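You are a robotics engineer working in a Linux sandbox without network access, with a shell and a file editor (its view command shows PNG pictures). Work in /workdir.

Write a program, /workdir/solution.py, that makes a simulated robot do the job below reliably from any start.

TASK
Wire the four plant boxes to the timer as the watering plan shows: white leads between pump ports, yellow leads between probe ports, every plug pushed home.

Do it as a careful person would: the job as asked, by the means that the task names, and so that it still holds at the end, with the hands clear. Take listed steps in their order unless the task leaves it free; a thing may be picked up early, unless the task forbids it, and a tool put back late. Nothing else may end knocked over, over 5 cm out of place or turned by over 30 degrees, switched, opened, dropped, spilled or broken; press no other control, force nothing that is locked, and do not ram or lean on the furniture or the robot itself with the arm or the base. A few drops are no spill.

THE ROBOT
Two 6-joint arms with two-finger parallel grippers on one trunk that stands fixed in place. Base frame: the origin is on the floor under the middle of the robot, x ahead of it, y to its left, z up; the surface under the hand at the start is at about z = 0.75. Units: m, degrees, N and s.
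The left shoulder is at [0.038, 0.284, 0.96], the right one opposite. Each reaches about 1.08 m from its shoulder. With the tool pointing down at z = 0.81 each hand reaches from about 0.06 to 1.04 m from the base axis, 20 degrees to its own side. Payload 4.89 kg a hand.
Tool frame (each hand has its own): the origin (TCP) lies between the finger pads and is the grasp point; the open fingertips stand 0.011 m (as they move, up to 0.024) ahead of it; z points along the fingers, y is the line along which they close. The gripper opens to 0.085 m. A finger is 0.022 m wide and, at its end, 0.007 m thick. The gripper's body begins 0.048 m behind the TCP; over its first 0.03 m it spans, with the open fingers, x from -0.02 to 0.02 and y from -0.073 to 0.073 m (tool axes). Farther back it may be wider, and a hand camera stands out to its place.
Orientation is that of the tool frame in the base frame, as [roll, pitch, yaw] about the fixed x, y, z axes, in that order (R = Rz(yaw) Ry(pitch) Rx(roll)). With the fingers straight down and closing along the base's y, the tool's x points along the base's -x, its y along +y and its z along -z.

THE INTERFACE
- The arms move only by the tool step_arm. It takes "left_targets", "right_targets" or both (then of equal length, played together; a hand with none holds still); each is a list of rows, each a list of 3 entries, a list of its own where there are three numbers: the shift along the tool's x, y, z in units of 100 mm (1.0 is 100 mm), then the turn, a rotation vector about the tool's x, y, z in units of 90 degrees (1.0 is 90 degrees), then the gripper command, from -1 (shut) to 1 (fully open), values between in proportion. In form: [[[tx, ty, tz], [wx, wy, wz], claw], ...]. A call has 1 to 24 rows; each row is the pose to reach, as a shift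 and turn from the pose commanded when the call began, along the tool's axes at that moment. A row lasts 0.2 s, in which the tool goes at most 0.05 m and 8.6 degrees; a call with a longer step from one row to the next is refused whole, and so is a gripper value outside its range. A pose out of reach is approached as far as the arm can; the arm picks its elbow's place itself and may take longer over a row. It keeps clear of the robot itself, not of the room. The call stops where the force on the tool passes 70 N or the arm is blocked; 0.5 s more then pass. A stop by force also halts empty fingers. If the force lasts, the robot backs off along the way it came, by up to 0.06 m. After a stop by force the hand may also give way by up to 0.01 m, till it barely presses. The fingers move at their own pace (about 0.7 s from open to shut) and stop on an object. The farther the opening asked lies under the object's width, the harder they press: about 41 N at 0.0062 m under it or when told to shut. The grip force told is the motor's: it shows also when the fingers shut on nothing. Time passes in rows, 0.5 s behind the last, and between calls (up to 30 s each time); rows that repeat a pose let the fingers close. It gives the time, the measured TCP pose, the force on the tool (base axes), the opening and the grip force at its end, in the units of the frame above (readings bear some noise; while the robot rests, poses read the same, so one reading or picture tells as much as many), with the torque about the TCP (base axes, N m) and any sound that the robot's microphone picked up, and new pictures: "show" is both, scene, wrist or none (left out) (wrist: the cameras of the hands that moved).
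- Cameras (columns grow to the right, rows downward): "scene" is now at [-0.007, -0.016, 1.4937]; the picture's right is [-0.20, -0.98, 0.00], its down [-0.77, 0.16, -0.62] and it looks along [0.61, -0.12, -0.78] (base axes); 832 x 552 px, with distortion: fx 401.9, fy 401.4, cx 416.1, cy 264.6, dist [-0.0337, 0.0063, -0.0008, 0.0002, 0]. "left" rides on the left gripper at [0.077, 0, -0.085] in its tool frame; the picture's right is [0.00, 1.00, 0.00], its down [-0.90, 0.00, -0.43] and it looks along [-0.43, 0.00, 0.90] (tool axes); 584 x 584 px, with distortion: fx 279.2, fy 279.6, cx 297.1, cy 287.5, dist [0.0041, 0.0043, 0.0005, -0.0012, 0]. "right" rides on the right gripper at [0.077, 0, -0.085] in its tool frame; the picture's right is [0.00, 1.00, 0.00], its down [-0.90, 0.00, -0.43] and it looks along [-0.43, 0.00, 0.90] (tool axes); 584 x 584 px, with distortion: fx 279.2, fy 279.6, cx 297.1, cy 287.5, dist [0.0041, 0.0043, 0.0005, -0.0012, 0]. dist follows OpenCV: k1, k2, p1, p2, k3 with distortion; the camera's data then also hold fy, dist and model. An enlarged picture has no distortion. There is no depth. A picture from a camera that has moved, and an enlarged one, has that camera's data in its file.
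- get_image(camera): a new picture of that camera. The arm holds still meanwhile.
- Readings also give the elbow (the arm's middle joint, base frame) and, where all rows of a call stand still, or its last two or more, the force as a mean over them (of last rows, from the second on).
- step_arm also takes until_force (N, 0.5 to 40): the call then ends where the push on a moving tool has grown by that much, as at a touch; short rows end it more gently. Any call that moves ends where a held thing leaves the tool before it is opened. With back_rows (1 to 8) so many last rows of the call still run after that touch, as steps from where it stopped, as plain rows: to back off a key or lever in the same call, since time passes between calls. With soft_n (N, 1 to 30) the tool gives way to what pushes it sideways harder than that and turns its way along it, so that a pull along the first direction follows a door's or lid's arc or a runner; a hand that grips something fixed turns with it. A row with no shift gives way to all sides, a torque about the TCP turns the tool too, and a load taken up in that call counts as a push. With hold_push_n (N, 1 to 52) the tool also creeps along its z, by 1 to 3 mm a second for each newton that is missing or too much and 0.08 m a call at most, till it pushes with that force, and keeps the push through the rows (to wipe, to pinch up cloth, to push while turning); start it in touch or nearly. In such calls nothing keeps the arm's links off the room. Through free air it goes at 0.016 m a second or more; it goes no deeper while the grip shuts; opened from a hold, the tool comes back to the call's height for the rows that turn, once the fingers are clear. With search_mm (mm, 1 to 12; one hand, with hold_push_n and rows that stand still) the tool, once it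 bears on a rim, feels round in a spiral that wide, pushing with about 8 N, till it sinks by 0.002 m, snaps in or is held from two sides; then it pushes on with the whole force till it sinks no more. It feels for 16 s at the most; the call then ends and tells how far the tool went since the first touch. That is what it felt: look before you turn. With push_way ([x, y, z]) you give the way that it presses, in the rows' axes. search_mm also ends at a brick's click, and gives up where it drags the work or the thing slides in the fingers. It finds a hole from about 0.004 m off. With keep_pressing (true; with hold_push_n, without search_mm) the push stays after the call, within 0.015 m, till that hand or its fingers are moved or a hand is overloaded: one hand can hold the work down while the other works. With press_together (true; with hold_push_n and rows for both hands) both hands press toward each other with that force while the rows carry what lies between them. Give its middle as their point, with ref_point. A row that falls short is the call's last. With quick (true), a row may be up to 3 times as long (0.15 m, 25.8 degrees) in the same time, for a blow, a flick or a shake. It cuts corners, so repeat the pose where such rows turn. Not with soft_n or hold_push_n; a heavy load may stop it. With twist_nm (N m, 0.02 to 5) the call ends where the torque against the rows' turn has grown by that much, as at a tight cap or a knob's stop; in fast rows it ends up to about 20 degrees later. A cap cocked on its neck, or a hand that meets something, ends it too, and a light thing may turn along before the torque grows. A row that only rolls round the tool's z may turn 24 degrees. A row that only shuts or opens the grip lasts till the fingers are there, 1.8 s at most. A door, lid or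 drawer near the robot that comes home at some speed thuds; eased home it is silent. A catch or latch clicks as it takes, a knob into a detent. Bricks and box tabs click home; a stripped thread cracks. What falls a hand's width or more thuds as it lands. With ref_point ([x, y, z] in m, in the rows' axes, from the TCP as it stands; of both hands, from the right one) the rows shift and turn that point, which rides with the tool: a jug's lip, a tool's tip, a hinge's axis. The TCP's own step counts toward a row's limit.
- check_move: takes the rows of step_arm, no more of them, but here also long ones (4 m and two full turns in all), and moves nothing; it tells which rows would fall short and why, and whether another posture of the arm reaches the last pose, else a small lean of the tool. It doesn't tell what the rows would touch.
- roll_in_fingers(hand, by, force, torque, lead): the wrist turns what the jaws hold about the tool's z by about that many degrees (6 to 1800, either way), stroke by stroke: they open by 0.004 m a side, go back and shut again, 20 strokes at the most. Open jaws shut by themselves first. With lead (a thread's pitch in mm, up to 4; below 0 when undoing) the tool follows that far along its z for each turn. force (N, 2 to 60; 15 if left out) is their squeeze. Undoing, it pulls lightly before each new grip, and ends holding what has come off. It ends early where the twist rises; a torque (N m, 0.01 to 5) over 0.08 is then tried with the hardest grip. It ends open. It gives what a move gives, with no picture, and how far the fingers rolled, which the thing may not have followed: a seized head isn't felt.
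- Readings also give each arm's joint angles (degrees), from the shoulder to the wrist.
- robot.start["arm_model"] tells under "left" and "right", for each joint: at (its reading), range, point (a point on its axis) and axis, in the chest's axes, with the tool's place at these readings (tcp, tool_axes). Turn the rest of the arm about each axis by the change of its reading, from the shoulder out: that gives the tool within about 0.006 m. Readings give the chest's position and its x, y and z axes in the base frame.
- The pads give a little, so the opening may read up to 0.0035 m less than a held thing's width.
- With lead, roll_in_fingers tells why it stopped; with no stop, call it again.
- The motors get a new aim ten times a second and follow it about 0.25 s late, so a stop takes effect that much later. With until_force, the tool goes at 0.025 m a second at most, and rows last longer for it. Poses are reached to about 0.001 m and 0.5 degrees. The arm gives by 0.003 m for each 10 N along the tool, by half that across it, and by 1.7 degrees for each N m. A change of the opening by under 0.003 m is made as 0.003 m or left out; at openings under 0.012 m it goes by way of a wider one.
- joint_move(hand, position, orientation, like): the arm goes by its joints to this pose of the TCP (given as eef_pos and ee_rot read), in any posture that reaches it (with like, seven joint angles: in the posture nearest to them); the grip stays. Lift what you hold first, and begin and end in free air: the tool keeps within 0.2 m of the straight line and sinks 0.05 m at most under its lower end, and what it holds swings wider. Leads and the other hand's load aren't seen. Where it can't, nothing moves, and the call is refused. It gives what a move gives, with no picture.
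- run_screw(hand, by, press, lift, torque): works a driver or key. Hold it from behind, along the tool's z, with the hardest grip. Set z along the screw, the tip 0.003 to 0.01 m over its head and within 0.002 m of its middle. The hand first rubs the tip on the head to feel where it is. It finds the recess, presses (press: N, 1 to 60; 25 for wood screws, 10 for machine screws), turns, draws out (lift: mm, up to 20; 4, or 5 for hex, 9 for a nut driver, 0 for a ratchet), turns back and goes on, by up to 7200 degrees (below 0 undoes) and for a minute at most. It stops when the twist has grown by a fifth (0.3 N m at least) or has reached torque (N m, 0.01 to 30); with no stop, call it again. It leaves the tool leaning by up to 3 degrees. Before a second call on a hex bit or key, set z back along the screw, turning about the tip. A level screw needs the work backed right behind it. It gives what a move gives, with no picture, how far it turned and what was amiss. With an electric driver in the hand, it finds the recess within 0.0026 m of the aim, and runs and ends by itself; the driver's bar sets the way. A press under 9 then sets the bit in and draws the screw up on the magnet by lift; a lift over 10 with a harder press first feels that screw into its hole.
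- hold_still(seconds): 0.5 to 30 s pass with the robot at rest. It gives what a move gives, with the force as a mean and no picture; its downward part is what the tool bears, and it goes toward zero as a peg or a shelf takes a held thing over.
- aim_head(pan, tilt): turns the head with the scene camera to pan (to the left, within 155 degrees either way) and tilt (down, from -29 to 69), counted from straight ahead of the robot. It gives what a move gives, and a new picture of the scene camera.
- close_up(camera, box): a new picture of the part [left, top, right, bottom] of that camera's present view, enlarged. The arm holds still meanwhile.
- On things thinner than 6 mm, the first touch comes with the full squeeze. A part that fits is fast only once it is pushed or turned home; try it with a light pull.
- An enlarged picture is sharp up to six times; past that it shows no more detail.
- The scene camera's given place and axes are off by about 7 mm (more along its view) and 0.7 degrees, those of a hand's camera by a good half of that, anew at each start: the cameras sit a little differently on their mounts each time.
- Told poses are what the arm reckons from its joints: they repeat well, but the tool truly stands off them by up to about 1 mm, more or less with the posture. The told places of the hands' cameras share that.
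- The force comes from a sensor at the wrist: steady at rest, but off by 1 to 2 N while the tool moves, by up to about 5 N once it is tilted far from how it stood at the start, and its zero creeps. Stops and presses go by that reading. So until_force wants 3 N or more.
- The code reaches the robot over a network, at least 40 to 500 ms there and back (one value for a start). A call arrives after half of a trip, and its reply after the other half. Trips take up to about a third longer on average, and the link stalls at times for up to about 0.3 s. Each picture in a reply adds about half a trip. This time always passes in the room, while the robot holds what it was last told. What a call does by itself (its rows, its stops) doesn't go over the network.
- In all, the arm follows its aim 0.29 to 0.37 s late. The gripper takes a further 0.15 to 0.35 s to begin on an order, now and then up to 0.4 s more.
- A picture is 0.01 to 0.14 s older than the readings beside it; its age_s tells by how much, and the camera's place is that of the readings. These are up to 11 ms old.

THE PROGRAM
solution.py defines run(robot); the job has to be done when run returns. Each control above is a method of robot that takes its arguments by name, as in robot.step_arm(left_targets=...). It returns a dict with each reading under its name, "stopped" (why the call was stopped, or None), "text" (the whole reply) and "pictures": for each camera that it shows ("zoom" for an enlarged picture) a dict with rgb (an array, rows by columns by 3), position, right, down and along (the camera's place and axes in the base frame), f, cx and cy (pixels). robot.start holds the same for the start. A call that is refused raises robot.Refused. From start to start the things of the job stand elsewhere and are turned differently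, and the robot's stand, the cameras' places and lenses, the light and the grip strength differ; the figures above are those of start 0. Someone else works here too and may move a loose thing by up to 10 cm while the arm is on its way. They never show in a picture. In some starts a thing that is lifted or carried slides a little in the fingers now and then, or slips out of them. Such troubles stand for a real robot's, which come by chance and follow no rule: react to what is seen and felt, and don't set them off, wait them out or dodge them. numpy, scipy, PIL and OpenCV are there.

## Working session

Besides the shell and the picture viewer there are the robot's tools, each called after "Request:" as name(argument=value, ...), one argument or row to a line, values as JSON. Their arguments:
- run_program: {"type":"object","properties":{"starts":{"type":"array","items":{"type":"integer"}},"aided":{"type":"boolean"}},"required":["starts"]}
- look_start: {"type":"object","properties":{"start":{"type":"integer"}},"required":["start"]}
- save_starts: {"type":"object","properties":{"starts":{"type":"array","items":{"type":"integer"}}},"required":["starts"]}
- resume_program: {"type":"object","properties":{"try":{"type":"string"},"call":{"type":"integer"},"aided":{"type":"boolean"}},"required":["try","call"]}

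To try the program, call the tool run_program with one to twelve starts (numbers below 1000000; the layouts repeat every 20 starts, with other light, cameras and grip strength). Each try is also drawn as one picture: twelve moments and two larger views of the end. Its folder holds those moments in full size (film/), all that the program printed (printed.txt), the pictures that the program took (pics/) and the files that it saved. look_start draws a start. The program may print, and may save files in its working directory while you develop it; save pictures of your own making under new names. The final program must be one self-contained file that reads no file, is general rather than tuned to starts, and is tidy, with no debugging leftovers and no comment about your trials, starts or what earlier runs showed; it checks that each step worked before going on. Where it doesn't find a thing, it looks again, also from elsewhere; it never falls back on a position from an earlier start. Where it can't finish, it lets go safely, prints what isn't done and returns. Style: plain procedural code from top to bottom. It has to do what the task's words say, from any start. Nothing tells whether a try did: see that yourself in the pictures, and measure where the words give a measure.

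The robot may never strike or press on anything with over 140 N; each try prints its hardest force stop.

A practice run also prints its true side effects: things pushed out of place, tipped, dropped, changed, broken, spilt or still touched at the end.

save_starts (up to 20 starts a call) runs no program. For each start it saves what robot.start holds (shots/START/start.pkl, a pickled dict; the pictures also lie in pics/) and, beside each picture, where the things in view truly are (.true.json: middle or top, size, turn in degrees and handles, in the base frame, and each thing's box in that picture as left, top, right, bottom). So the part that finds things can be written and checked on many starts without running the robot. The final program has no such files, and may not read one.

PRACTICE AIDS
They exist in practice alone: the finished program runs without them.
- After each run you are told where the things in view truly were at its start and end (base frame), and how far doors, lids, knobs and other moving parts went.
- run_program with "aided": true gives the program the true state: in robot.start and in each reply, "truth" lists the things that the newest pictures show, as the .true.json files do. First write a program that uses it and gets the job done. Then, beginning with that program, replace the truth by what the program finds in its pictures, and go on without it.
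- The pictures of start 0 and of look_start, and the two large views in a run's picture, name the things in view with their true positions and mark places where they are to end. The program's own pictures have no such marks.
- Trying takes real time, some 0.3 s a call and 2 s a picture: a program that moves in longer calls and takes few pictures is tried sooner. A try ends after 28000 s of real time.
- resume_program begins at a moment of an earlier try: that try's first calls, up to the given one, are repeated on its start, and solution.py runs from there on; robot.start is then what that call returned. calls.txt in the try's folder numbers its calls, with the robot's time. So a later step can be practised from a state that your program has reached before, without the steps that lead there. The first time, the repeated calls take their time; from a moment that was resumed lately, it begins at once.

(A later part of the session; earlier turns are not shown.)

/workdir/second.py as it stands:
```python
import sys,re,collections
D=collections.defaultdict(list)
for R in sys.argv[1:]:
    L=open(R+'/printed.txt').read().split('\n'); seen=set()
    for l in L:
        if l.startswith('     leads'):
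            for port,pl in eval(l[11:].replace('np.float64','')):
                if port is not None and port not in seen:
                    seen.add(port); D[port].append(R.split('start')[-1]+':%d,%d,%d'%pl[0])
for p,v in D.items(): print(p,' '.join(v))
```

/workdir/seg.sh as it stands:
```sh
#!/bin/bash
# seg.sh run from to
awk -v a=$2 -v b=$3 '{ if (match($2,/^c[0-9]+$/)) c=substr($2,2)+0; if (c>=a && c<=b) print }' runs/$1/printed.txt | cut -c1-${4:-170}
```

Request:
run_program(
  starts=[60,61,62,63,66,68,69,70,71,72,73,77],
)

```text
start 60: the program ran to its end; ended at 1241 s after 384 calls; force stops 0; side effects: none; picture: runs/019_start60/film.png
truly, at the start (base frame, m): white pump lead middle [0.444, 0.157, 0.758]; white pump plug middle [0.425, 0.041, 0.761], turned 180.0 degrees; white pump plug middle [0.463, 0.041, 0.761], turned 180.0 degrees; white pump lead middle [0.496, 0.122, 0.758]; white pump plug middle [0.477, 0.239, 0.761], turned 0.0 degrees; white pump plug middle [0.515, 0.239, 0.761], turned 0.0 degrees; white pump lead middle [0.548, 0.157, 0.758]; white pump plug middle [0.529, 0.041, 0.761], turned 180.0 degrees; white pump plug middle [0.567, 0.041, 0.761], turned 180.0 degrees; white pump lead middle [0.6, 0.122, 0.758]; white pump plug middle [0.581, 0.238, 0.761], turned 0.0 degrees; white pump plug middle [0.619, 0.238, 0.761], turned 0.0 degrees; yellow probe lead middle [0.444, -0.438, 0.758]; yellow probe plug middle [0.425, -0.319, 0.761], turned 0.0 degrees; yellow probe plug middle [0.463, -0.319, 0.761], turned 0.0 degrees; yellow probe lead middle [0.496, -0.403, 0.758]
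truly, at the end (base frame, m): white pump lead middle [0.593, -0.233, 0.774]; white pump plug middle [0.656, -0.096, 0.785], turned -88.0 degrees; white pump plug middle [0.657, -0.367, 0.786], turned -92.0 degrees; white pump lead middle [0.566, 0.026, 0.775]; white pump plug middle [0.657, -0.065, 0.786], turned -91.0 degrees; white pump plug middle [0.657, 0.118, 0.786], turned -89.0 degrees; white pump lead middle [0.563, -0.161, 0.767]; white pump plug middle [0.656, -0.292, 0.786], turned -92.0 degrees; white pump plug middle [0.657, -0.036, 0.785], turned -88.0 degrees; white pump lead middle [0.596, -0.02, 0.774]; white pump plug middle [0.657, -0.125, 0.787], turned -90.0 degrees; white pump plug middle [0.657, 0.044, 0.786], turned -90.0 degrees; yellow probe lead middle [0.59, -0.05, 0.772]; yellow probe plug middle [0.659, -0.185, 0.786], turned -90.0 degrees; yellow probe plug middle [0.659, 0.086, 0.786], turned -89.0 degrees; yellow probe lead middle [0.566, -0.305, 0.778]

start 61: the program ran to its end; ended at 1189 s after 357 calls; force stops 0; side effects: none; picture: runs/019_start61/film.png
truly, at the start (base frame, m): white pump lead middle [0.549, 0.3, 0.758]; white pump plug middle [0.53, 0.184, 0.761], turned 180.0 degrees; white pump plug middle [0.568, 0.184, 0.761], turned 180.0 degrees; white pump lead middle [0.601, 0.265, 0.758]; white pump plug middle [0.582, 0.381, 0.761], turned 0.0 degrees; white pump plug middle [0.62, 0.381, 0.761], turned 0.0 degrees; white pump lead middle [0.653, 0.299, 0.758]; white pump plug middle [0.634, 0.183, 0.761], turned 180.0 degrees; white pump plug middle [0.672, 0.183, 0.761], turned 180.0 degrees; white pump lead middle [0.705, 0.264, 0.758]; white pump plug middle [0.686,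 0.381, 0.761], turned 0.0 degrees; white pump plug middle [0.724, 0.38, 0.761], turned 0.0 degrees; yellow probe lead middle [0.544, -0.288, 0.758]; yellow probe plug middle [0.525, -0.169, 0.761], turned 0.0 degrees; yellow probe plug middle [0.563, -0.169, 0.761], turned 0.0 degrees; yellow probe lead middle [0.596, -0.253, 0.758]
truly, at the end (base frame, m): white pump lead middle [0.692, -0.082, 0.774]; white pump plug middle [0.757, 0.054, 0.786], turned -89.0 degrees; white pump plug middle [0.757, -0.217, 0.786], turned -91.0 degrees; white pump lead middle [0.666, 0.176, 0.775]; white pump plug middle [0.757, 0.085, 0.786], turned -91.0 degrees; white pump plug middle [0.757, 0.268, 0.786], turned -89.0 degrees; white pump lead middle [0.664, -0.012, 0.766]; white pump plug middle [0.757, -0.142, 0.786], turned -92.0 degrees; white pump plug middle [0.757, 0.114, 0.786], turned -89.0 degrees; white pump lead middle [0.696, 0.129, 0.774]; white pump plug middle [0.757, 0.024, 0.787], turned -89.0 degrees; white pump plug middle [0.757, 0.194, 0.786], turned -90.0 degrees; yellow probe lead middle [0.692, 0.1, 0.774]; yellow probe plug middle [0.759, -0.035, 0.786], turned -90.0 degrees; yellow probe plug middle [0.759, 0.236, 0.786], turned -89.0 degrees; yellow probe lead middle [0.666, -0.156, 0.776]

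start 62: the program ran to its end; ended at 1100 s after 345 calls; force stops 0; side effects: none; picture: runs/019_start62/film.png
truly, at the start (base frame, m): white pump lead middle [0.45, 0.202, 0.758]; white pump plug middle [0.432, 0.086, 0.761], turned -179.0 degrees; white pump plug middle [0.47, 0.086, 0.761], turned -179.0 degrees; white pump lead middle [0.502, 0.168, 0.758]; white pump plug middle [0.482, 0.284, 0.761], turned 1.0 degrees; white pump plug middle [0.52, 0.284, 0.761], turned 1.0 degrees; white pump lead middle [0.554, 0.203, 0.758]; white pump plug middle [0.536, 0.087, 0.761], turned -179.0 degrees; white pump plug middle [0.574, 0.088, 0.761], turned -179.0 degrees; white pump lead middle [0.606, 0.169, 0.758]; white pump plug middle [0.586, 0.285, 0.761], turned 1.0 degrees; white pump plug middle [0.624, 0.286, 0.761], turned 1.0 degrees; yellow probe lead middle [0.441, -0.396, 0.758]; yellow probe plug middle [0.418, -0.278, 0.761], turned 1.0 degrees; yellow probe plug middle [0.457, -0.277, 0.761], turned 1.0 degrees; yellow probe lead middle [0.491, -0.36, 0.758]
truly, at the end (base frame, m): white pump lead middle [0.596, -0.183, 0.776]; white pump plug middle [0.657, -0.046, 0.786], turned -89.0 degrees; white pump plug middle [0.657, -0.317, 0.786], turned -92.0 degrees; white pump lead middle [0.565, 0.076, 0.776]; white pump plug middle [0.657, -0.015, 0.786], turned -91.0 degrees; white pump plug middle [0.657, 0.168, 0.786], turned -89.0 degrees; white pump lead middle [0.565, -0.112, 0.764]; white pump plug middle [0.657, -0.242, 0.786], turned -92.0 degrees; white pump plug middle [0.657, 0.014, 0.786], turned -89.0 degrees; white pump lead middle [0.58, 0.022, 0.777]; white pump plug middle [0.657, -0.075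, 0.787], turned -90.0 degrees; white pump plug middle [0.657, 0.094, 0.786], turned -89.0 degrees; yellow probe lead middle [0.588, 0.001, 0.772]; yellow probe plug middle [0.659, -0.135, 0.786], turned -90.0 degrees; yellow probe plug middle [0.659, 0.136, 0.786], turned -89.0 degrees; yellow probe lead middle [0.565, -0.255, 0.777]

start 63: the program ran to its end; ended at 1230 s after 369 calls; force stops 0; side effects: none; picture: runs/019_start63/film.png
truly, at the start (base frame, m): white pump lead middle [0.494, 0.207, 0.758]; white pump plug middle [0.475, 0.091, 0.761], turned 180.0 degrees; white pump plug middle [0.513, 0.091, 0.761], turned 180.0 degrees; white pump lead middle [0.546, 0.172, 0.758]; white pump plug middle [0.527, 0.289, 0.761], turned 0.0 degrees; white pump plug middle [0.565, 0.288, 0.761], turned 0.0 degrees; white pump lead middle [0.598, 0.207, 0.758]; white pump plug middle [0.579, 0.091, 0.761], turned 180.0 degrees; white pump plug middle [0.617, 0.091, 0.761], turned 180.0 degrees; white pump lead middle [0.65, 0.172, 0.758]; white pump plug middle [0.631, 0.288, 0.761], turned 0.0 degrees; white pump plug middle [0.669, 0.288, 0.761], turned 0.0 degrees; yellow probe lead middle [0.494, -0.388, 0.758]; yellow probe plug middle [0.475, -0.269, 0.761], turned 0.0 degrees; yellow probe plug middle [0.513, -0.269, 0.761], turned 0.0 degrees; yellow probe lead middle [0.546, -0.353, 0.758]
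truly, at the end (base frame, m): white pump lead middle [0.64, -0.181, 0.775]; white pump plug middle [0.707, -0.046, 0.785], turned -89.0 degrees; white pump plug middle [0.707, -0.317, 0.786], turned -92.0 degrees; white pump lead middle [0.616, 0.076, 0.775]; white pump plug middle [0.707, -0.015, 0.786], turned -91.0 degrees; white pump plug middle [0.707, 0.168, 0.786], turned -89.0 degrees; white pump lead middle [0.614, -0.112, 0.767]; white pump plug middle [0.707, -0.242, 0.786], turned -92.0 degrees; white pump plug middle [0.707, 0.014, 0.786], turned -88.0 degrees; white pump lead middle [0.645, 0.031, 0.774]; white pump plug middle [0.707, -0.076, 0.787], turned -89.0 degrees; white pump plug middle [0.707, 0.094, 0.786], turned -90.0 degrees; yellow probe lead middle [0.642, 0.001, 0.773]; yellow probe plug middle [0.709, -0.135, 0.786], turned -90.0 degrees; yellow probe plug middle [0.709, 0.136, 0.786], turned -89.0 degrees; yellow probe lead middle [0.616, -0.256, 0.776]

start 66: the program ran to its end; ended at 1176 s after 363 calls; force stops 0; side effects: none; picture: runs/019_start66/film.png
truly, at the start (base frame, m): white pump lead middle [0.444, 0.307, 0.758]; white pump plug middle [0.425, 0.191, 0.761], turned 180.0 degrees; white pump plug middle [0.463, 0.191, 0.761], turned 180.0 degrees; white pump lead middle [0.496, 0.272, 0.758]; white pump plug middle [0.477, 0.389, 0.761], turned 0.0 degrees; white pump plug middle [0.515, 0.389, 0.761], turned 0.0 degrees; white pump lead middle [0.548, 0.307, 0.758]; white pump plug middle [0.529, 0.191, 0.761], turned 180.0 degrees; white pump plug middle [0.567, 0.191, 0.761], turned 180.0 degrees; white pump lead middle [0.6, 0.272, 0.758]; white pump plug middle [0.581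, 0.388, 0.761], turned 0.0 degrees; white pump plug middle [0.619, 0.388, 0.761], turned 0.0 degrees; yellow probe lead middle [0.444, -0.288, 0.758]; yellow probe plug middle [0.425, -0.169, 0.761], turned 0.0 degrees; yellow probe plug middle [0.463, -0.169, 0.761], turned 0.0 degrees; yellow probe lead middle [0.496, -0.253, 0.758]
truly, at the end (base frame, m): white pump lead middle [0.597, -0.083, 0.775]; white pump plug middle [0.657, 0.054, 0.786], turned -89.0 degrees; white pump plug middle [0.657, -0.217, 0.786], turned -92.0 degrees; white pump lead middle [0.566, 0.176, 0.775]; white pump plug middle [0.657, 0.085, 0.786], turned -92.0 degrees; white pump plug middle [0.657, 0.268, 0.786], turned -89.0 degrees; white pump lead middle [0.565, -0.012, 0.764]; white pump plug middle [0.657, -0.142, 0.786], turned -92.0 degrees; white pump plug middle [0.657, 0.114, 0.785], turned -89.0 degrees; white pump lead middle [0.596, 0.132, 0.773]; white pump plug middle [0.657, 0.025, 0.786], turned -89.0 degrees; white pump plug middle [0.657, 0.194, 0.786], turned -91.0 degrees; yellow probe lead middle [0.592, 0.1, 0.773]; yellow probe plug middle [0.659, -0.035, 0.786], turned -90.0 degrees; yellow probe plug middle [0.659, 0.237, 0.786], turned -89.0 degrees; yellow probe lead middle [0.565, -0.155, 0.777]

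start 68: the program ran to its end; ended at 2213 s after 651 calls; force stops 0; side effects: wt probe lead a is still touched; picture: runs/019_start68/film.png
truly, at the start (base frame, m): white pump lead middle [0.445, 0.219, 0.758]; white pump plug middle [0.421, 0.104, 0.761], turned 178.0 degrees; white pump plug middle [0.459, 0.102, 0.761], turned 178.0 degrees; white pump lead middle [0.496, 0.182, 0.758]; white pump plug middle [0.481, 0.299, 0.761], turned -2.0 degrees; white pump plug middle [0.519, 0.297, 0.761], turned -2.0 degrees; white pump lead middle [0.549, 0.215, 0.758]; white pump plug middle [0.525, 0.099, 0.761], turned 178.0 degrees; white pump plug middle [0.563, 0.098, 0.761], turned 178.0 degrees; white pump lead middle [0.6, 0.177, 0.758]; white pump plug middle [0.585, 0.294, 0.761], turned -2.0 degrees; white pump plug middle [0.623, 0.293, 0.761], turned -2.0 degrees; yellow probe lead middle [0.447, -0.395, 0.758]; yellow probe plug middle [0.424, -0.277, 0.761], turned 2.0 degrees; yellow probe plug middle [0.462, -0.276, 0.761], turned 2.0 degrees; yellow probe lead middle [0.497, -0.359, 0.758]
truly, at the end (base frame, m): white pump lead middle [0.588, -0.181, 0.775]; white pump plug middle [0.657, -0.046, 0.785], turned -89.0 degrees; white pump plug middle [0.656, -0.316, 0.786], turned -93.0 degrees; white pump lead middle [0.577, 0.035, 0.778]; white pump plug middle [0.657, -0.015, 0.786], turned 90.0 degrees; white pump plug middle [0.657, 0.169, 0.786], turned -90.0 degrees; white pump lead middle [0.564, -0.111, 0.766]; white pump plug middle [0.657, -0.242, 0.786], turned -92.0 degrees; white pump plug middle [0.657, 0.014, 0.785], turned -88.0 degrees; white pump lead middle [0.595, 0.034, 0.774]; white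 pump plug middle [0.657, -0.076, 0.787], turned -89.0 degrees; white pump plug middle [0.657, 0.094, 0.786], turned -91.0 degrees; yellow probe lead middle [0.593, 0.001, 0.772]; yellow probe plug middle [0.659, -0.135, 0.786], turned -90.0 degrees; yellow probe plug middle [0.659, 0.137, 0.786], turned -90.0 degrees; yellow probe lead middle [0.524, -0.253, 0.797]

start 69: the program ran to its end; ended at 1074 s after 345 calls; force stops 0; side effects: none; picture: runs/019_start69/film.png
truly, at the start (base frame, m): white pump lead middle [0.544, 0.207, 0.758]; white pump plug middle [0.525, 0.091, 0.761], turned 180.0 degrees; white pump plug middle [0.563, 0.091, 0.761], turned 180.0 degrees; white pump lead middle [0.596, 0.172, 0.758]; white pump plug middle [0.577, 0.288, 0.761], turned 0.0 degrees; white pump plug middle [0.615, 0.288, 0.761], turned 0.0 degrees; white pump lead middle [0.648, 0.207, 0.758]; white pump plug middle [0.629, 0.091, 0.761], turned 180.0 degrees; white pump plug middle [0.667, 0.091, 0.761], turned 180.0 degrees; white pump lead middle [0.7, 0.172, 0.758]; white pump plug middle [0.681, 0.288, 0.761], turned 0.0 degrees; white pump plug middle [0.719, 0.288, 0.761], turned 0.0 degrees; yellow probe lead middle [0.544, -0.388, 0.758]; yellow probe plug middle [0.525, -0.269, 0.761], turned 0.0 degrees; yellow probe plug middle [0.563, -0.269, 0.761], turned 0.0 degrees; yellow probe lead middle [0.596, -0.353, 0.758]
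truly, at the end (base frame, m): white pump lead middle [0.687, -0.181, 0.775]; white pump plug middle [0.757, -0.045, 0.786], turned -90.0 degrees; white pump plug middle [0.757, -0.317, 0.786], turned -92.0 degrees; white pump lead middle [0.666, 0.076, 0.776]; white pump plug middle [0.757, -0.015, 0.786], turned -91.0 degrees; white pump plug middle [0.757, 0.168, 0.786], turned -89.0 degrees; white pump lead middle [0.664, -0.113, 0.767]; white pump plug middle [0.757, -0.242, 0.786], turned -92.0 degrees; white pump plug middle [0.757, 0.014, 0.786], turned -89.0 degrees; white pump lead middle [0.696, 0.032, 0.774]; white pump plug middle [0.756, -0.075, 0.787], turned -90.0 degrees; white pump plug middle [0.757, 0.094, 0.786], turned -90.0 degrees; yellow probe lead middle [0.692, 0.001, 0.772]; yellow probe plug middle [0.759, -0.135, 0.786], turned -90.0 degrees; yellow probe plug middle [0.759, 0.136, 0.786], turned -89.0 degrees; yellow probe lead middle [0.666, -0.255, 0.776]

start 70: the program ran to its end; ended at 1073 s after 351 calls; force stops 0; side effects: none; picture: runs/019_start70/film.png
truly, at the start (base frame, m): white pump lead middle [0.444, 0.307, 0.758]; white pump plug middle [0.425, 0.191, 0.761], turned 180.0 degrees; white pump plug middle [0.463, 0.191, 0.761], turned 180.0 degrees; white pump lead middle [0.496, 0.272, 0.758]; white pump plug middle [0.477, 0.389, 0.761], turned 0.0 degrees; white pump plug middle [0.515, 0.389, 0.761], turned 0.0 degrees; white pump lead middle [0.548, 0.307, 0.758]; white pump plug middle [0.529, 0.191, 0.761], turned 180.0 degrees; white pump plug middle [0.567, 0.191, 0.761], turned 180.0 degrees; white pump lead middle [0.6, 0.272, 0.758]; white pump plug middle [0.581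, 0.388, 0.761], turned 0.0 degrees; white pump plug middle [0.619, 0.388, 0.761], turned 0.0 degrees; yellow probe lead middle [0.441, -0.291, 0.758]; yellow probe plug middle [0.421, -0.173, 0.761], turned 0.0 degrees; yellow probe plug middle [0.459, -0.173, 0.761], turned 0.0 degrees; yellow probe lead middle [0.492, -0.256, 0.758]
truly, at the end (base frame, m): white pump lead middle [0.595, -0.082, 0.775]; white pump plug middle [0.657, 0.054, 0.786], turned -89.0 degrees; white pump plug middle [0.656, -0.216, 0.786], turned -93.0 degrees; white pump lead middle [0.565, 0.176, 0.775]; white pump plug middle [0.657, 0.085, 0.786], turned -92.0 degrees; white pump plug middle [0.656, 0.268, 0.786], turned -88.0 degrees; white pump lead middle [0.565, -0.012, 0.764]; white pump plug middle [0.657, -0.142, 0.786], turned -91.0 degrees; white pump plug middle [0.657, 0.114, 0.786], turned -89.0 degrees; white pump lead middle [0.596, 0.13, 0.774]; white pump plug middle [0.657, 0.025, 0.787], turned -90.0 degrees; white pump plug middle [0.657, 0.194, 0.786], turned -90.0 degrees; yellow probe lead middle [0.59, 0.1, 0.772]; yellow probe plug middle [0.659, -0.035, 0.786], turned -90.0 degrees; yellow probe plug middle [0.659, 0.236, 0.786], turned -89.0 degrees; yellow probe lead middle [0.566, -0.155, 0.776]

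start 71: the program ran to its end; ended at 1155 s after 369 calls; force stops 0; side effects: none; picture: runs/019_start71/film.png
truly, at the start (base frame, m): white pump lead middle [0.542, 0.353, 0.758]; white pump plug middle [0.517, 0.238, 0.761], turned 177.0 degrees; white pump plug middle [0.555, 0.237, 0.761], turned 177.0 degrees; white pump lead middle [0.592, 0.316, 0.758]; white pump plug middle [0.578, 0.433, 0.761], turned -3.0 degrees; white pump plug middle [0.616, 0.431, 0.761], turned -3.0 degrees; white pump lead middle [0.646, 0.349, 0.758]; white pump plug middle [0.621, 0.234, 0.761], turned 177.0 degrees; white pump plug middle [0.659, 0.232, 0.761], turned 177.0 degrees; white pump lead middle [0.696, 0.311, 0.758]; white pump plug middle [0.682, 0.428, 0.761], turned -3.0 degrees; white pump plug middle [0.72, 0.427, 0.761], turned -3.0 degrees; yellow probe lead middle [0.544, -0.238, 0.758]; yellow probe plug middle [0.525, -0.119, 0.761], turned 0.0 degrees; yellow probe plug middle [0.563, -0.119, 0.761], turned 0.0 degrees; yellow probe lead middle [0.596, -0.203, 0.758]
truly, at the end (base frame, m): white pump lead middle [0.686, -0.031, 0.776]; white pump plug middle [0.757, 0.104, 0.786], turned -90.0 degrees; white pump plug middle [0.757, -0.167, 0.786], turned -92.0 degrees; white pump lead middle [0.665, 0.226, 0.774]; white pump plug middle [0.757, 0.135, 0.786], turned -92.0 degrees; white pump plug middle [0.755, 0.318, 0.786], turned -88.0 degrees; white pump lead middle [0.663, 0.037, 0.768]; white pump plug middle [0.757, -0.092, 0.786], turned -92.0 degrees; white pump plug middle [0.757, 0.164, 0.786], turned -88.0 degrees; white pump lead middle [0.694, 0.182, 0.777]; white pump plug middle [0.757, 0.074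, 0.787], turned -89.0 degrees; white pump plug middle [0.757, 0.244, 0.786], turned -92.0 degrees; yellow probe lead middle [0.689, 0.151, 0.775]; yellow probe plug middle [0.759, 0.015, 0.786], turned -90.0 degrees; yellow probe plug middle [0.759, 0.286, 0.786], turned -89.0 degrees; yellow probe lead middle [0.666, -0.106, 0.776]

start 72: the program ran to its end; ended at 1133 s after 368 calls; force stops 0; side effects: none; picture: runs/019_start72/film.png
truly, at the start (base frame, m): white pump lead middle [0.594, 0.207, 0.758]; white pump plug middle [0.575, 0.091, 0.761], turned 180.0 degrees; white pump plug middle [0.613, 0.091, 0.761], turned 180.0 degrees; white pump lead middle [0.646, 0.172, 0.758]; white pump plug middle [0.627, 0.288, 0.761], turned 0.0 degrees; white pump plug middle [0.665, 0.288, 0.761], turned 0.0 degrees; white pump lead middle [0.698, 0.207, 0.758]; white pump plug middle [0.679, 0.091, 0.761], turned 180.0 degrees; white pump plug middle [0.717, 0.091, 0.761], turned 180.0 degrees; white pump lead middle [0.75, 0.172, 0.758]; white pump plug middle [0.731, 0.288, 0.761], turned 0.0 degrees; white pump plug middle [0.769, 0.288, 0.761], turned 0.0 degrees; yellow probe lead middle [0.59, -0.393, 0.758]; yellow probe plug middle [0.562, -0.276, 0.761], turned 4.0 degrees; yellow probe plug middle [0.6, -0.274, 0.761], turned 4.0 degrees; yellow probe lead middle [0.639, -0.354, 0.758]
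truly, at the end (base frame, m): white pump lead middle [0.735, -0.181, 0.774]; white pump plug middle [0.807, -0.046, 0.786], turned -89.0 degrees; white pump plug middle [0.807, -0.317, 0.786], turned -92.0 degrees; white pump lead middle [0.713, 0.077, 0.779]; white pump plug middle [0.807, -0.015, 0.786], turned -91.0 degrees; white pump plug middle [0.807, 0.169, 0.786], turned -89.0 degrees; white pump lead middle [0.713, -0.113, 0.767]; white pump plug middle [0.807, -0.242, 0.786], turned -92.0 degrees; white pump plug middle [0.807, 0.014, 0.786], turned -88.0 degrees; white pump lead middle [0.723, 0.026, 0.783]; white pump plug middle [0.807, -0.075, 0.786], turned 94.0 degrees; white pump plug middle [0.807, 0.094, 0.786], turned -89.0 degrees; yellow probe lead middle [0.736, 0.0, 0.774]; yellow probe plug middle [0.809, -0.135, 0.786], turned -91.0 degrees; yellow probe plug middle [0.809, 0.136, 0.786], turned -89.0 degrees; yellow probe lead middle [0.715, -0.256, 0.776]

start 73: the program ran to its end; ended at 1127 s after 357 calls; force stops 0; side effects: none; picture: runs/019_start73/film.png
truly, at the start (base frame, m): white pump lead middle [0.539, 0.26, 0.758]; white pump plug middle [0.515, 0.145, 0.761], turned 178.0 degrees; white pump plug middle [0.553, 0.144, 0.761], turned 178.0 degrees; white pump lead middle [0.589, 0.223, 0.758]; white pump plug middle [0.575, 0.34, 0.761], turned -2.0 degrees; white pump plug middle [0.613, 0.339, 0.761], turned -2.0 degrees; white pump lead middle [0.643, 0.256, 0.758]; white pump plug middle [0.619, 0.141, 0.761], turned 178.0 degrees; white pump plug middle [0.657, 0.139, 0.761], turned 178.0 degrees; white pump lead middle [0.693, 0.219, 0.758]; white pump plug middle [0.679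, 0.336, 0.761], turned -2.0 degrees; white pump plug middle [0.717, 0.335, 0.761], turned -2.0 degrees; yellow probe lead middle [0.546, -0.343, 0.758]; yellow probe plug middle [0.52, -0.226, 0.761], turned 3.0 degrees; yellow probe plug middle [0.558, -0.224, 0.761], turned 3.0 degrees; yellow probe lead middle [0.596, -0.305, 0.758]
truly, at the end (base frame, m): white pump lead middle [0.691, -0.132, 0.775]; white pump plug middle [0.757, 0.004, 0.786], turned -89.0 degrees; white pump plug middle [0.757, -0.267, 0.786], turned -92.0 degrees; white pump lead middle [0.665, 0.126, 0.775]; white pump plug middle [0.757, 0.035, 0.786], turned -91.0 degrees; white pump plug middle [0.757, 0.218, 0.786], turned -89.0 degrees; white pump lead middle [0.664, -0.063, 0.766]; white pump plug middle [0.757, -0.192, 0.786], turned -92.0 degrees; white pump plug middle [0.757, 0.064, 0.786], turned -88.0 degrees; white pump lead middle [0.692, 0.084, 0.776]; white pump plug middle [0.757, -0.026, 0.787], turned -90.0 degrees; white pump plug middle [0.757, 0.144, 0.786], turned -91.0 degrees; yellow probe lead middle [0.689, 0.05, 0.774]; yellow probe plug middle [0.759, -0.085, 0.786], turned -91.0 degrees; yellow probe plug middle [0.759, 0.186, 0.786], turned -89.0 degrees; yellow probe lead middle [0.666, -0.206, 0.776]

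start 77: the program ran to its end; ended at 1227 s after 375 calls; force stops 0; side effects: none; picture: runs/019_start77/film.png
truly, at the start (base frame, m): white pump lead middle [0.491, 0.317, 0.758]; white pump plug middle [0.465, 0.202, 0.761], turned 177.0 degrees; white pump plug middle [0.503, 0.2, 0.761], turned 177.0 degrees; white pump lead middle [0.541, 0.279, 0.758]; white pump plug middle [0.528, 0.397, 0.761], turned -3.0 degrees; white pump plug middle [0.566, 0.394, 0.761], turned -3.0 degrees; white pump lead middle [0.595, 0.311, 0.758]; white pump plug middle [0.569, 0.197, 0.761], turned 177.0 degrees; white pump plug middle [0.607, 0.195, 0.761], turned 177.0 degrees; white pump lead middle [0.644, 0.274, 0.758]; white pump plug middle [0.632, 0.391, 0.761], turned -3.0 degrees; white pump plug middle [0.67, 0.389, 0.761], turned -3.0 degrees; yellow probe lead middle [0.494, -0.288, 0.758]; yellow probe plug middle [0.475, -0.169, 0.761], turned 0.0 degrees; yellow probe plug middle [0.513, -0.169, 0.761], turned 0.0 degrees; yellow probe lead middle [0.546, -0.253, 0.758]
truly, at the end (base frame, m): white pump lead middle [0.64, -0.082, 0.774]; white pump plug middle [0.706, 0.054, 0.785], turned -88.0 degrees; white pump plug middle [0.707, -0.217, 0.786], turned -92.0 degrees; white pump lead middle [0.616, 0.176, 0.776]; white pump plug middle [0.707, 0.085, 0.786], turned -91.0 degrees; white pump plug middle [0.707, 0.268, 0.786], turned -89.0 degrees; white pump lead middle [0.613, -0.012, 0.766]; white pump plug middle [0.707, -0.142, 0.786], turned -92.0 degrees; white pump plug middle [0.706, 0.114, 0.785], turned -88.0 degrees; white pump lead middle [0.643, 0.133, 0.776]; white pump plug middle [0.707, 0.025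, 0.787], turned -89.0 degrees; white pump plug middle [0.707, 0.194, 0.786], turned -91.0 degrees; yellow probe lead middle [0.641, 0.101, 0.773]; yellow probe plug middle [0.709, -0.035, 0.786], turned -90.0 degrees; yellow probe plug middle [0.709, 0.237, 0.786], turned -89.0 degrees; yellow probe lead middle [0.615, -0.156, 0.777]
```

```bash
cd /workdir && python3 summ.py runs/019_* | grep -v "^rack now" | sed 's/ ok |/|/g; s/c[0-9]* p[ru] \([-0-9]*[ab]\): [LR] 1[789]\.[0-9]\( lift\)\?\( hold\)\?|/./g' && python3 second.py runs/019_*
```

```text
== runs/019_start60
. . . . . . . . . . . . . . . . 
inspect -0.5 -0.5 -2.0 -0.5 0.0 0.0 0.5 0.0 -1.0 -1.0 -1.0 -1.0 0.5 0.5 0.0 -0.5 | 
All eight leads are plugged in as the plan shows. | 
== runs/019_start61
. . . . . . . . . . . . . . . . 
inspect -1.5 -0.5 -1.5 -1.0 0.0 0.0 0.0 0.0 0.5 -1.0 0.5 0.5 0.5 0.5 0.0 0.0 | 
All eight leads are plugged in as the plan shows. | 
== runs/019_start62
. . . . . . . . . . . . . . . . 
inspect 0.0 0.0 -1.0 -1.0 0.5 0.0 0.5 0.5 0.5 0.0 0.5 0.5 0.0 0.0 0.0 -1.0 | 
All eight leads are plugged in as the plan shows. | 
== runs/019_start63
. . . . . . . . . . . . . . . . 
inspect -0.5 -1.0 -1.5 -1.0 0.0 0.0 0.0 0.0 -1.5 -2.0 -2.0 -0.5 0.5 0.5 0.0 -1.0 | 
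All eight leads are plugged in as the plan shows. | 
== runs/019_start66
. . . . . . . . . . . . . . . . 
inspect 1.0 1.0 0.5 1.0 1.0 1.0 1.0 1.0 0.0 0.0 -0.5 -0.5 0.0 0.0 -0.5 -0.5 | 
All eight leads are plugged in as the plan shows. | 
== runs/019_start68
c21 pr -105a: R 22.6 lift hold| . . . . . . . . . . . . c310 pu 75b: L 18.5 tug NOPUSH tug lay X | follow | c342 pu 75b: L NOLOC X | follow | c363 pu 75b: L NOLOC X | follow | c384 pu 75b: CORD-none X | follow | c408 pu 259a: hold !pop  UNPLUG[-0. tug NOLIFT lay X | follow | . c468 pu 75b: R 18.5 tug NOPUSH tug lay X | follow | c500 pu 75b: L NOLOC X | follow | c521 pu 75b: L NOLOC X | follow | c542 pu 75b: CORD-none X | follow | c566 pu 259a: hold !pop  UNPLUG[-0. lift hold| . . 
LIMIT | 
== runs/019_start69
. . . . . . . . . . . . . . . . 
inspect -0.5 -0.5 -2.0 -1.0 0.0 0.0 0.0 0.0 1.0 -0.5 0.0 0.0 0.5 0.5 0.5 -0.5 | 
All eight leads are plugged in as the plan shows. | 
== runs/019_start70
. . . . . . . . . . . . . . . . 
inspect 0.5 -0.5 -1.5 -0.5 0.5 0.5 0.0 0.5 -1.0 0.5 0.5 0.5 -1.5 0.0 0.0 -1.0 | 
All eight leads are plugged in as the plan shows. | 
== runs/019_start71
. . . . . . . . . . . . . . . . 
inspect 0.5 -2.0 -2.0 -1.5 0.0 0.0 0.0 0.0 -1.5 -1.5 -1.5 -1.5 -2.0 -1.5 -1.0 -1.0 | 
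All eight leads are plugged in as the plan shows. | 
== runs/019_start72
. . . . . . . . . c214 pu 15b: L 18.7 lay X | . . . . . . . 
inspect 0.0 0.0 -0.5 -0.5 0.5 0.0 0.0 0.0 -1.5 -1.5 -1.5 -1.5 -2.0 -1.5 -1.0 -1.0 | 
All eight leads are plugged in as the plan shows. | 
== runs/019_start73
. . . . . . . . . . . . . . . . 
inspect 0.5 0.5 -1.5 0.5 0.0 0.0 0.0 -0.5 0.5 -0.5 -0.5 0.0 0.0 0.0 -0.5 -0.5 | 
All eight leads are plugged in as the plan shows. | 
== runs/019_start77
. . . . . . . . . . . . . . . . 
inspect 0.5 0.5 -0.5 0.0 1.5 1.0 1.0 0.5 -1.0 -2.0 -1.0 -1.0 0.5 0.5 0.0 -1.0 | 
All eight leads are plugged in as the plan shows. | 
-0.105 60:-213,49,82 61:-213,42,81 62:-212,43,81 63:-210,51,80 66:-210,45,81 68:-213,56,81 69:-213,46,82 70:-211,44,80 71:-213,42,82 72:-214,51,82 73:-214,47,81 77:-214,54,82
0.105 60:-212,-67,-83 61:-212,-53,-83 62:-209,-50,-84 63:-208,-48,-83 66:-209,-48,-82 68:-212,-54,-83 69:-209,-48,-83 70:-210,-56,-82 71:-213,-55,-85 72:-209,-54,-82 73:-211,-54,-84 77:-210,-51,-78
-0.045 60:-198,52,110 61:-194,48,110 62:-194,50,110 63:-193,55,106 66:-198,51,111 68:-208,57,114 69:-197,51,110 70:-196,48,111 71:-191,64,106 72:-197,53,111 73:-197,50,110 77:-204,56,112
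0.045 60:-198,-66,-110 61:-196,-55,-111 62:-197,-70,-110 63:-195,-67,-109 66:-197,-51,-113 68:-199,-73,-111 69:-191,-66,-107 70:-197,-55,-112 71:-195,-56,-112 72:-202,-70,-112 73:-201,-55,-114 77:-196,-52,-111
0.184 60:-91,361,87 61:-87,357,88 62:-87,361,88 63:-91,359,88 66:-91,359,88 68:-88,359,84 69:-92,361,89 70:-91,360,89 71:-92,332,93 72:-92,359,89 73:-94,345,91 77:-91,356,87
-0.184 60:-91,-354,-90 61:-91,-356,-89 62:-92,-352,-90 63:-91,-355,-90 66:-91,-351,-91 68:-85,-355,-88 69:-92,-352,-91 70:-94,-350,-92 71:-91,-356,-89 72:-93,-337,-84 73:-85,-348,-88 77:-93,-354,-89
0.259 60:-192,353,84 61:-187,357,81 62:-187,357,82 63:-193,354,84 66:-192,355,83 68:-189,361,81 69:-193,357,84 70:-193,354,83 71:-191,361,83 72:-193,354,84 73:-195,358,84 77:-193,361,83
-0.259 60:-192,-359,-83 61:-193,-359,-84 62:-193,-364,-83 63:-192,-358,-83 66:-192,-360,-85 68:-187,-362,-82 69:-193,-359,-83 70:-194,-362,-84 71:-194,-358,-84 72:-191,-364,-83 73:-184,-363,-82 77:-196,-359,-84
```

```bash
cd /workdir && ls && wc -l src/* && ./seg.sh 019_start68 310 342 400
```

```text
base.py
build.sh
dev.py
e1.py
e2.py
e3.py
ed.py
lib.py
lim.py
mont.py
ov.py
pics
pushes.py
pv.py
runs
second.py
seg.sh
shots
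sol.py
solution.py
src
src_009
src_010
src_015
src_019
start0
summ.py
t1.py
t2.py
t3.py
t4.py
t5.py
t6.py
t7.py
t8.py
t9.py
t_survey.py
v
var.py
vt.py
x1.py
x1b.py
x1c.py
   76 src/10_head.py
   52 src/20_geom.py
  153 src/30_rack.py
  223 src/40_leads.py
  163 src/60_motion.py
  206 src/70_survey.py
  238 src/80_handle.py
  169 src/90_job.py
 1280 total
1118 c310  survey pump -> None
     leads [(0.259, [(-189, 361, 81)])]
1118 c310 >plug_in (pump, {plugs:([0.4814 0.2707 0.7608 81.0 0.0000]),seen:(True),port:0.2590}, (0.0750, 0.2590))
     q [0.94]
      mv 1131.3 left {'until_force': 6} [0.4803 0.2669 0.8140 81.5 -0.0000 0.1000] [0.0, -0.1, 0.8] 0.0204 0.0   
1131 c317  locate_plug left -> ([0.4812 0.2699 0.7608 81.6 -0.0006], ({..}, {..}))
      mv 1134.8 left {'until_force': 5} [0.4807 0.2669 0.7790 81.5 -0.0000 0.1000] [0.0, -0.7, 1.7] 0.0204 0.1   
1136 c319  take_plug left -> [-0.0032 0.0000 0.0185]
      mv 1153.0 left {'until_force': 6} [0.5611 -0.0153 0.8594 -0.1003 -0.1000 0.2000] [0.1, 0.0, 0.5] 0.012 33.1   
1153 c320  carry_to_port left -> True
      mv 1158.8 left {'until_force': 12} [0.6380 -0.0154 0.8029 -0.1005 -0.1000 0.3000] [0.1, -0.4, 0.9] 0.0116 33.0   
      mv 1177.1 left {'hold_push_n': 21.4, 'search_mm': 5} [0.6503 -0.0144 0.8040 -0.9948 -0.6000 -0.5000] [-4.5, -12.3, -6.3] 0.012 32.7 [0.0036, 0.001, 0.0002]  
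1177 c322  press left -> 0.0032
      mv 1178.7 left {'until_force': 12} [0.6493 -0.0144 0.8054 -1.1000 -0.0000 -0.5000] [-1.2, -1.1, 2.6] 0.0116 33.1   touch
1179 c323  push_home left -> False
1179 c323  free_spot  -> [0.4644 -0.0330 0.7608]
      mv 1180.2 left {'until_force': 6} [0.6494 -0.0145 0.8057 -0.9991 -0.1000 -0.5000] [0.1, -0.8, -0.6] 0.0116 32.8   touch
      mv 1181.6 left {'until_force': 4} [0.6493 -0.0146 0.8048 -0.9991 -0.1000 -0.5000] [0.1, -1.3, -0.4] 0.0116 32.8   touch
1182 c325  lay_down left -> [0.6524 -0.0148 0.7863 -0.9991 0.0000]
      mv 1206.6 left {'until_force': 6} [0.4501 0.4093 1.0005 -0.1000 0.0000 -0.2000] [0.3, -0.7, 0.3] 0.0204 0.0   
1207 c327  withdraw left -> True
1207 c327  plug_in pump -> False
1212 c331  sight_port (probe, -0.2590) -> [-0.0002 -0.2593 0.0000]
1216 c333  sight_port (pump, 0.0750) -> None
1216 c333  follow_rack  -> True
     q []
     q []
     q []
     q []
     q [0.57, 0.47]
1230 c342  survey pump -> None
     leads [(0.259, [(-20, 654, 80)])]
1230 c342 >plug_in (pump, {plugs:([0.6513 0.5634 0.7608 80.0 0.0000]),seen:(True),port:0.2590}, (0.0750, 0.2590))
     q [0.63, 0.6, 0.57, 0.52, 0.32, 0.32]
```

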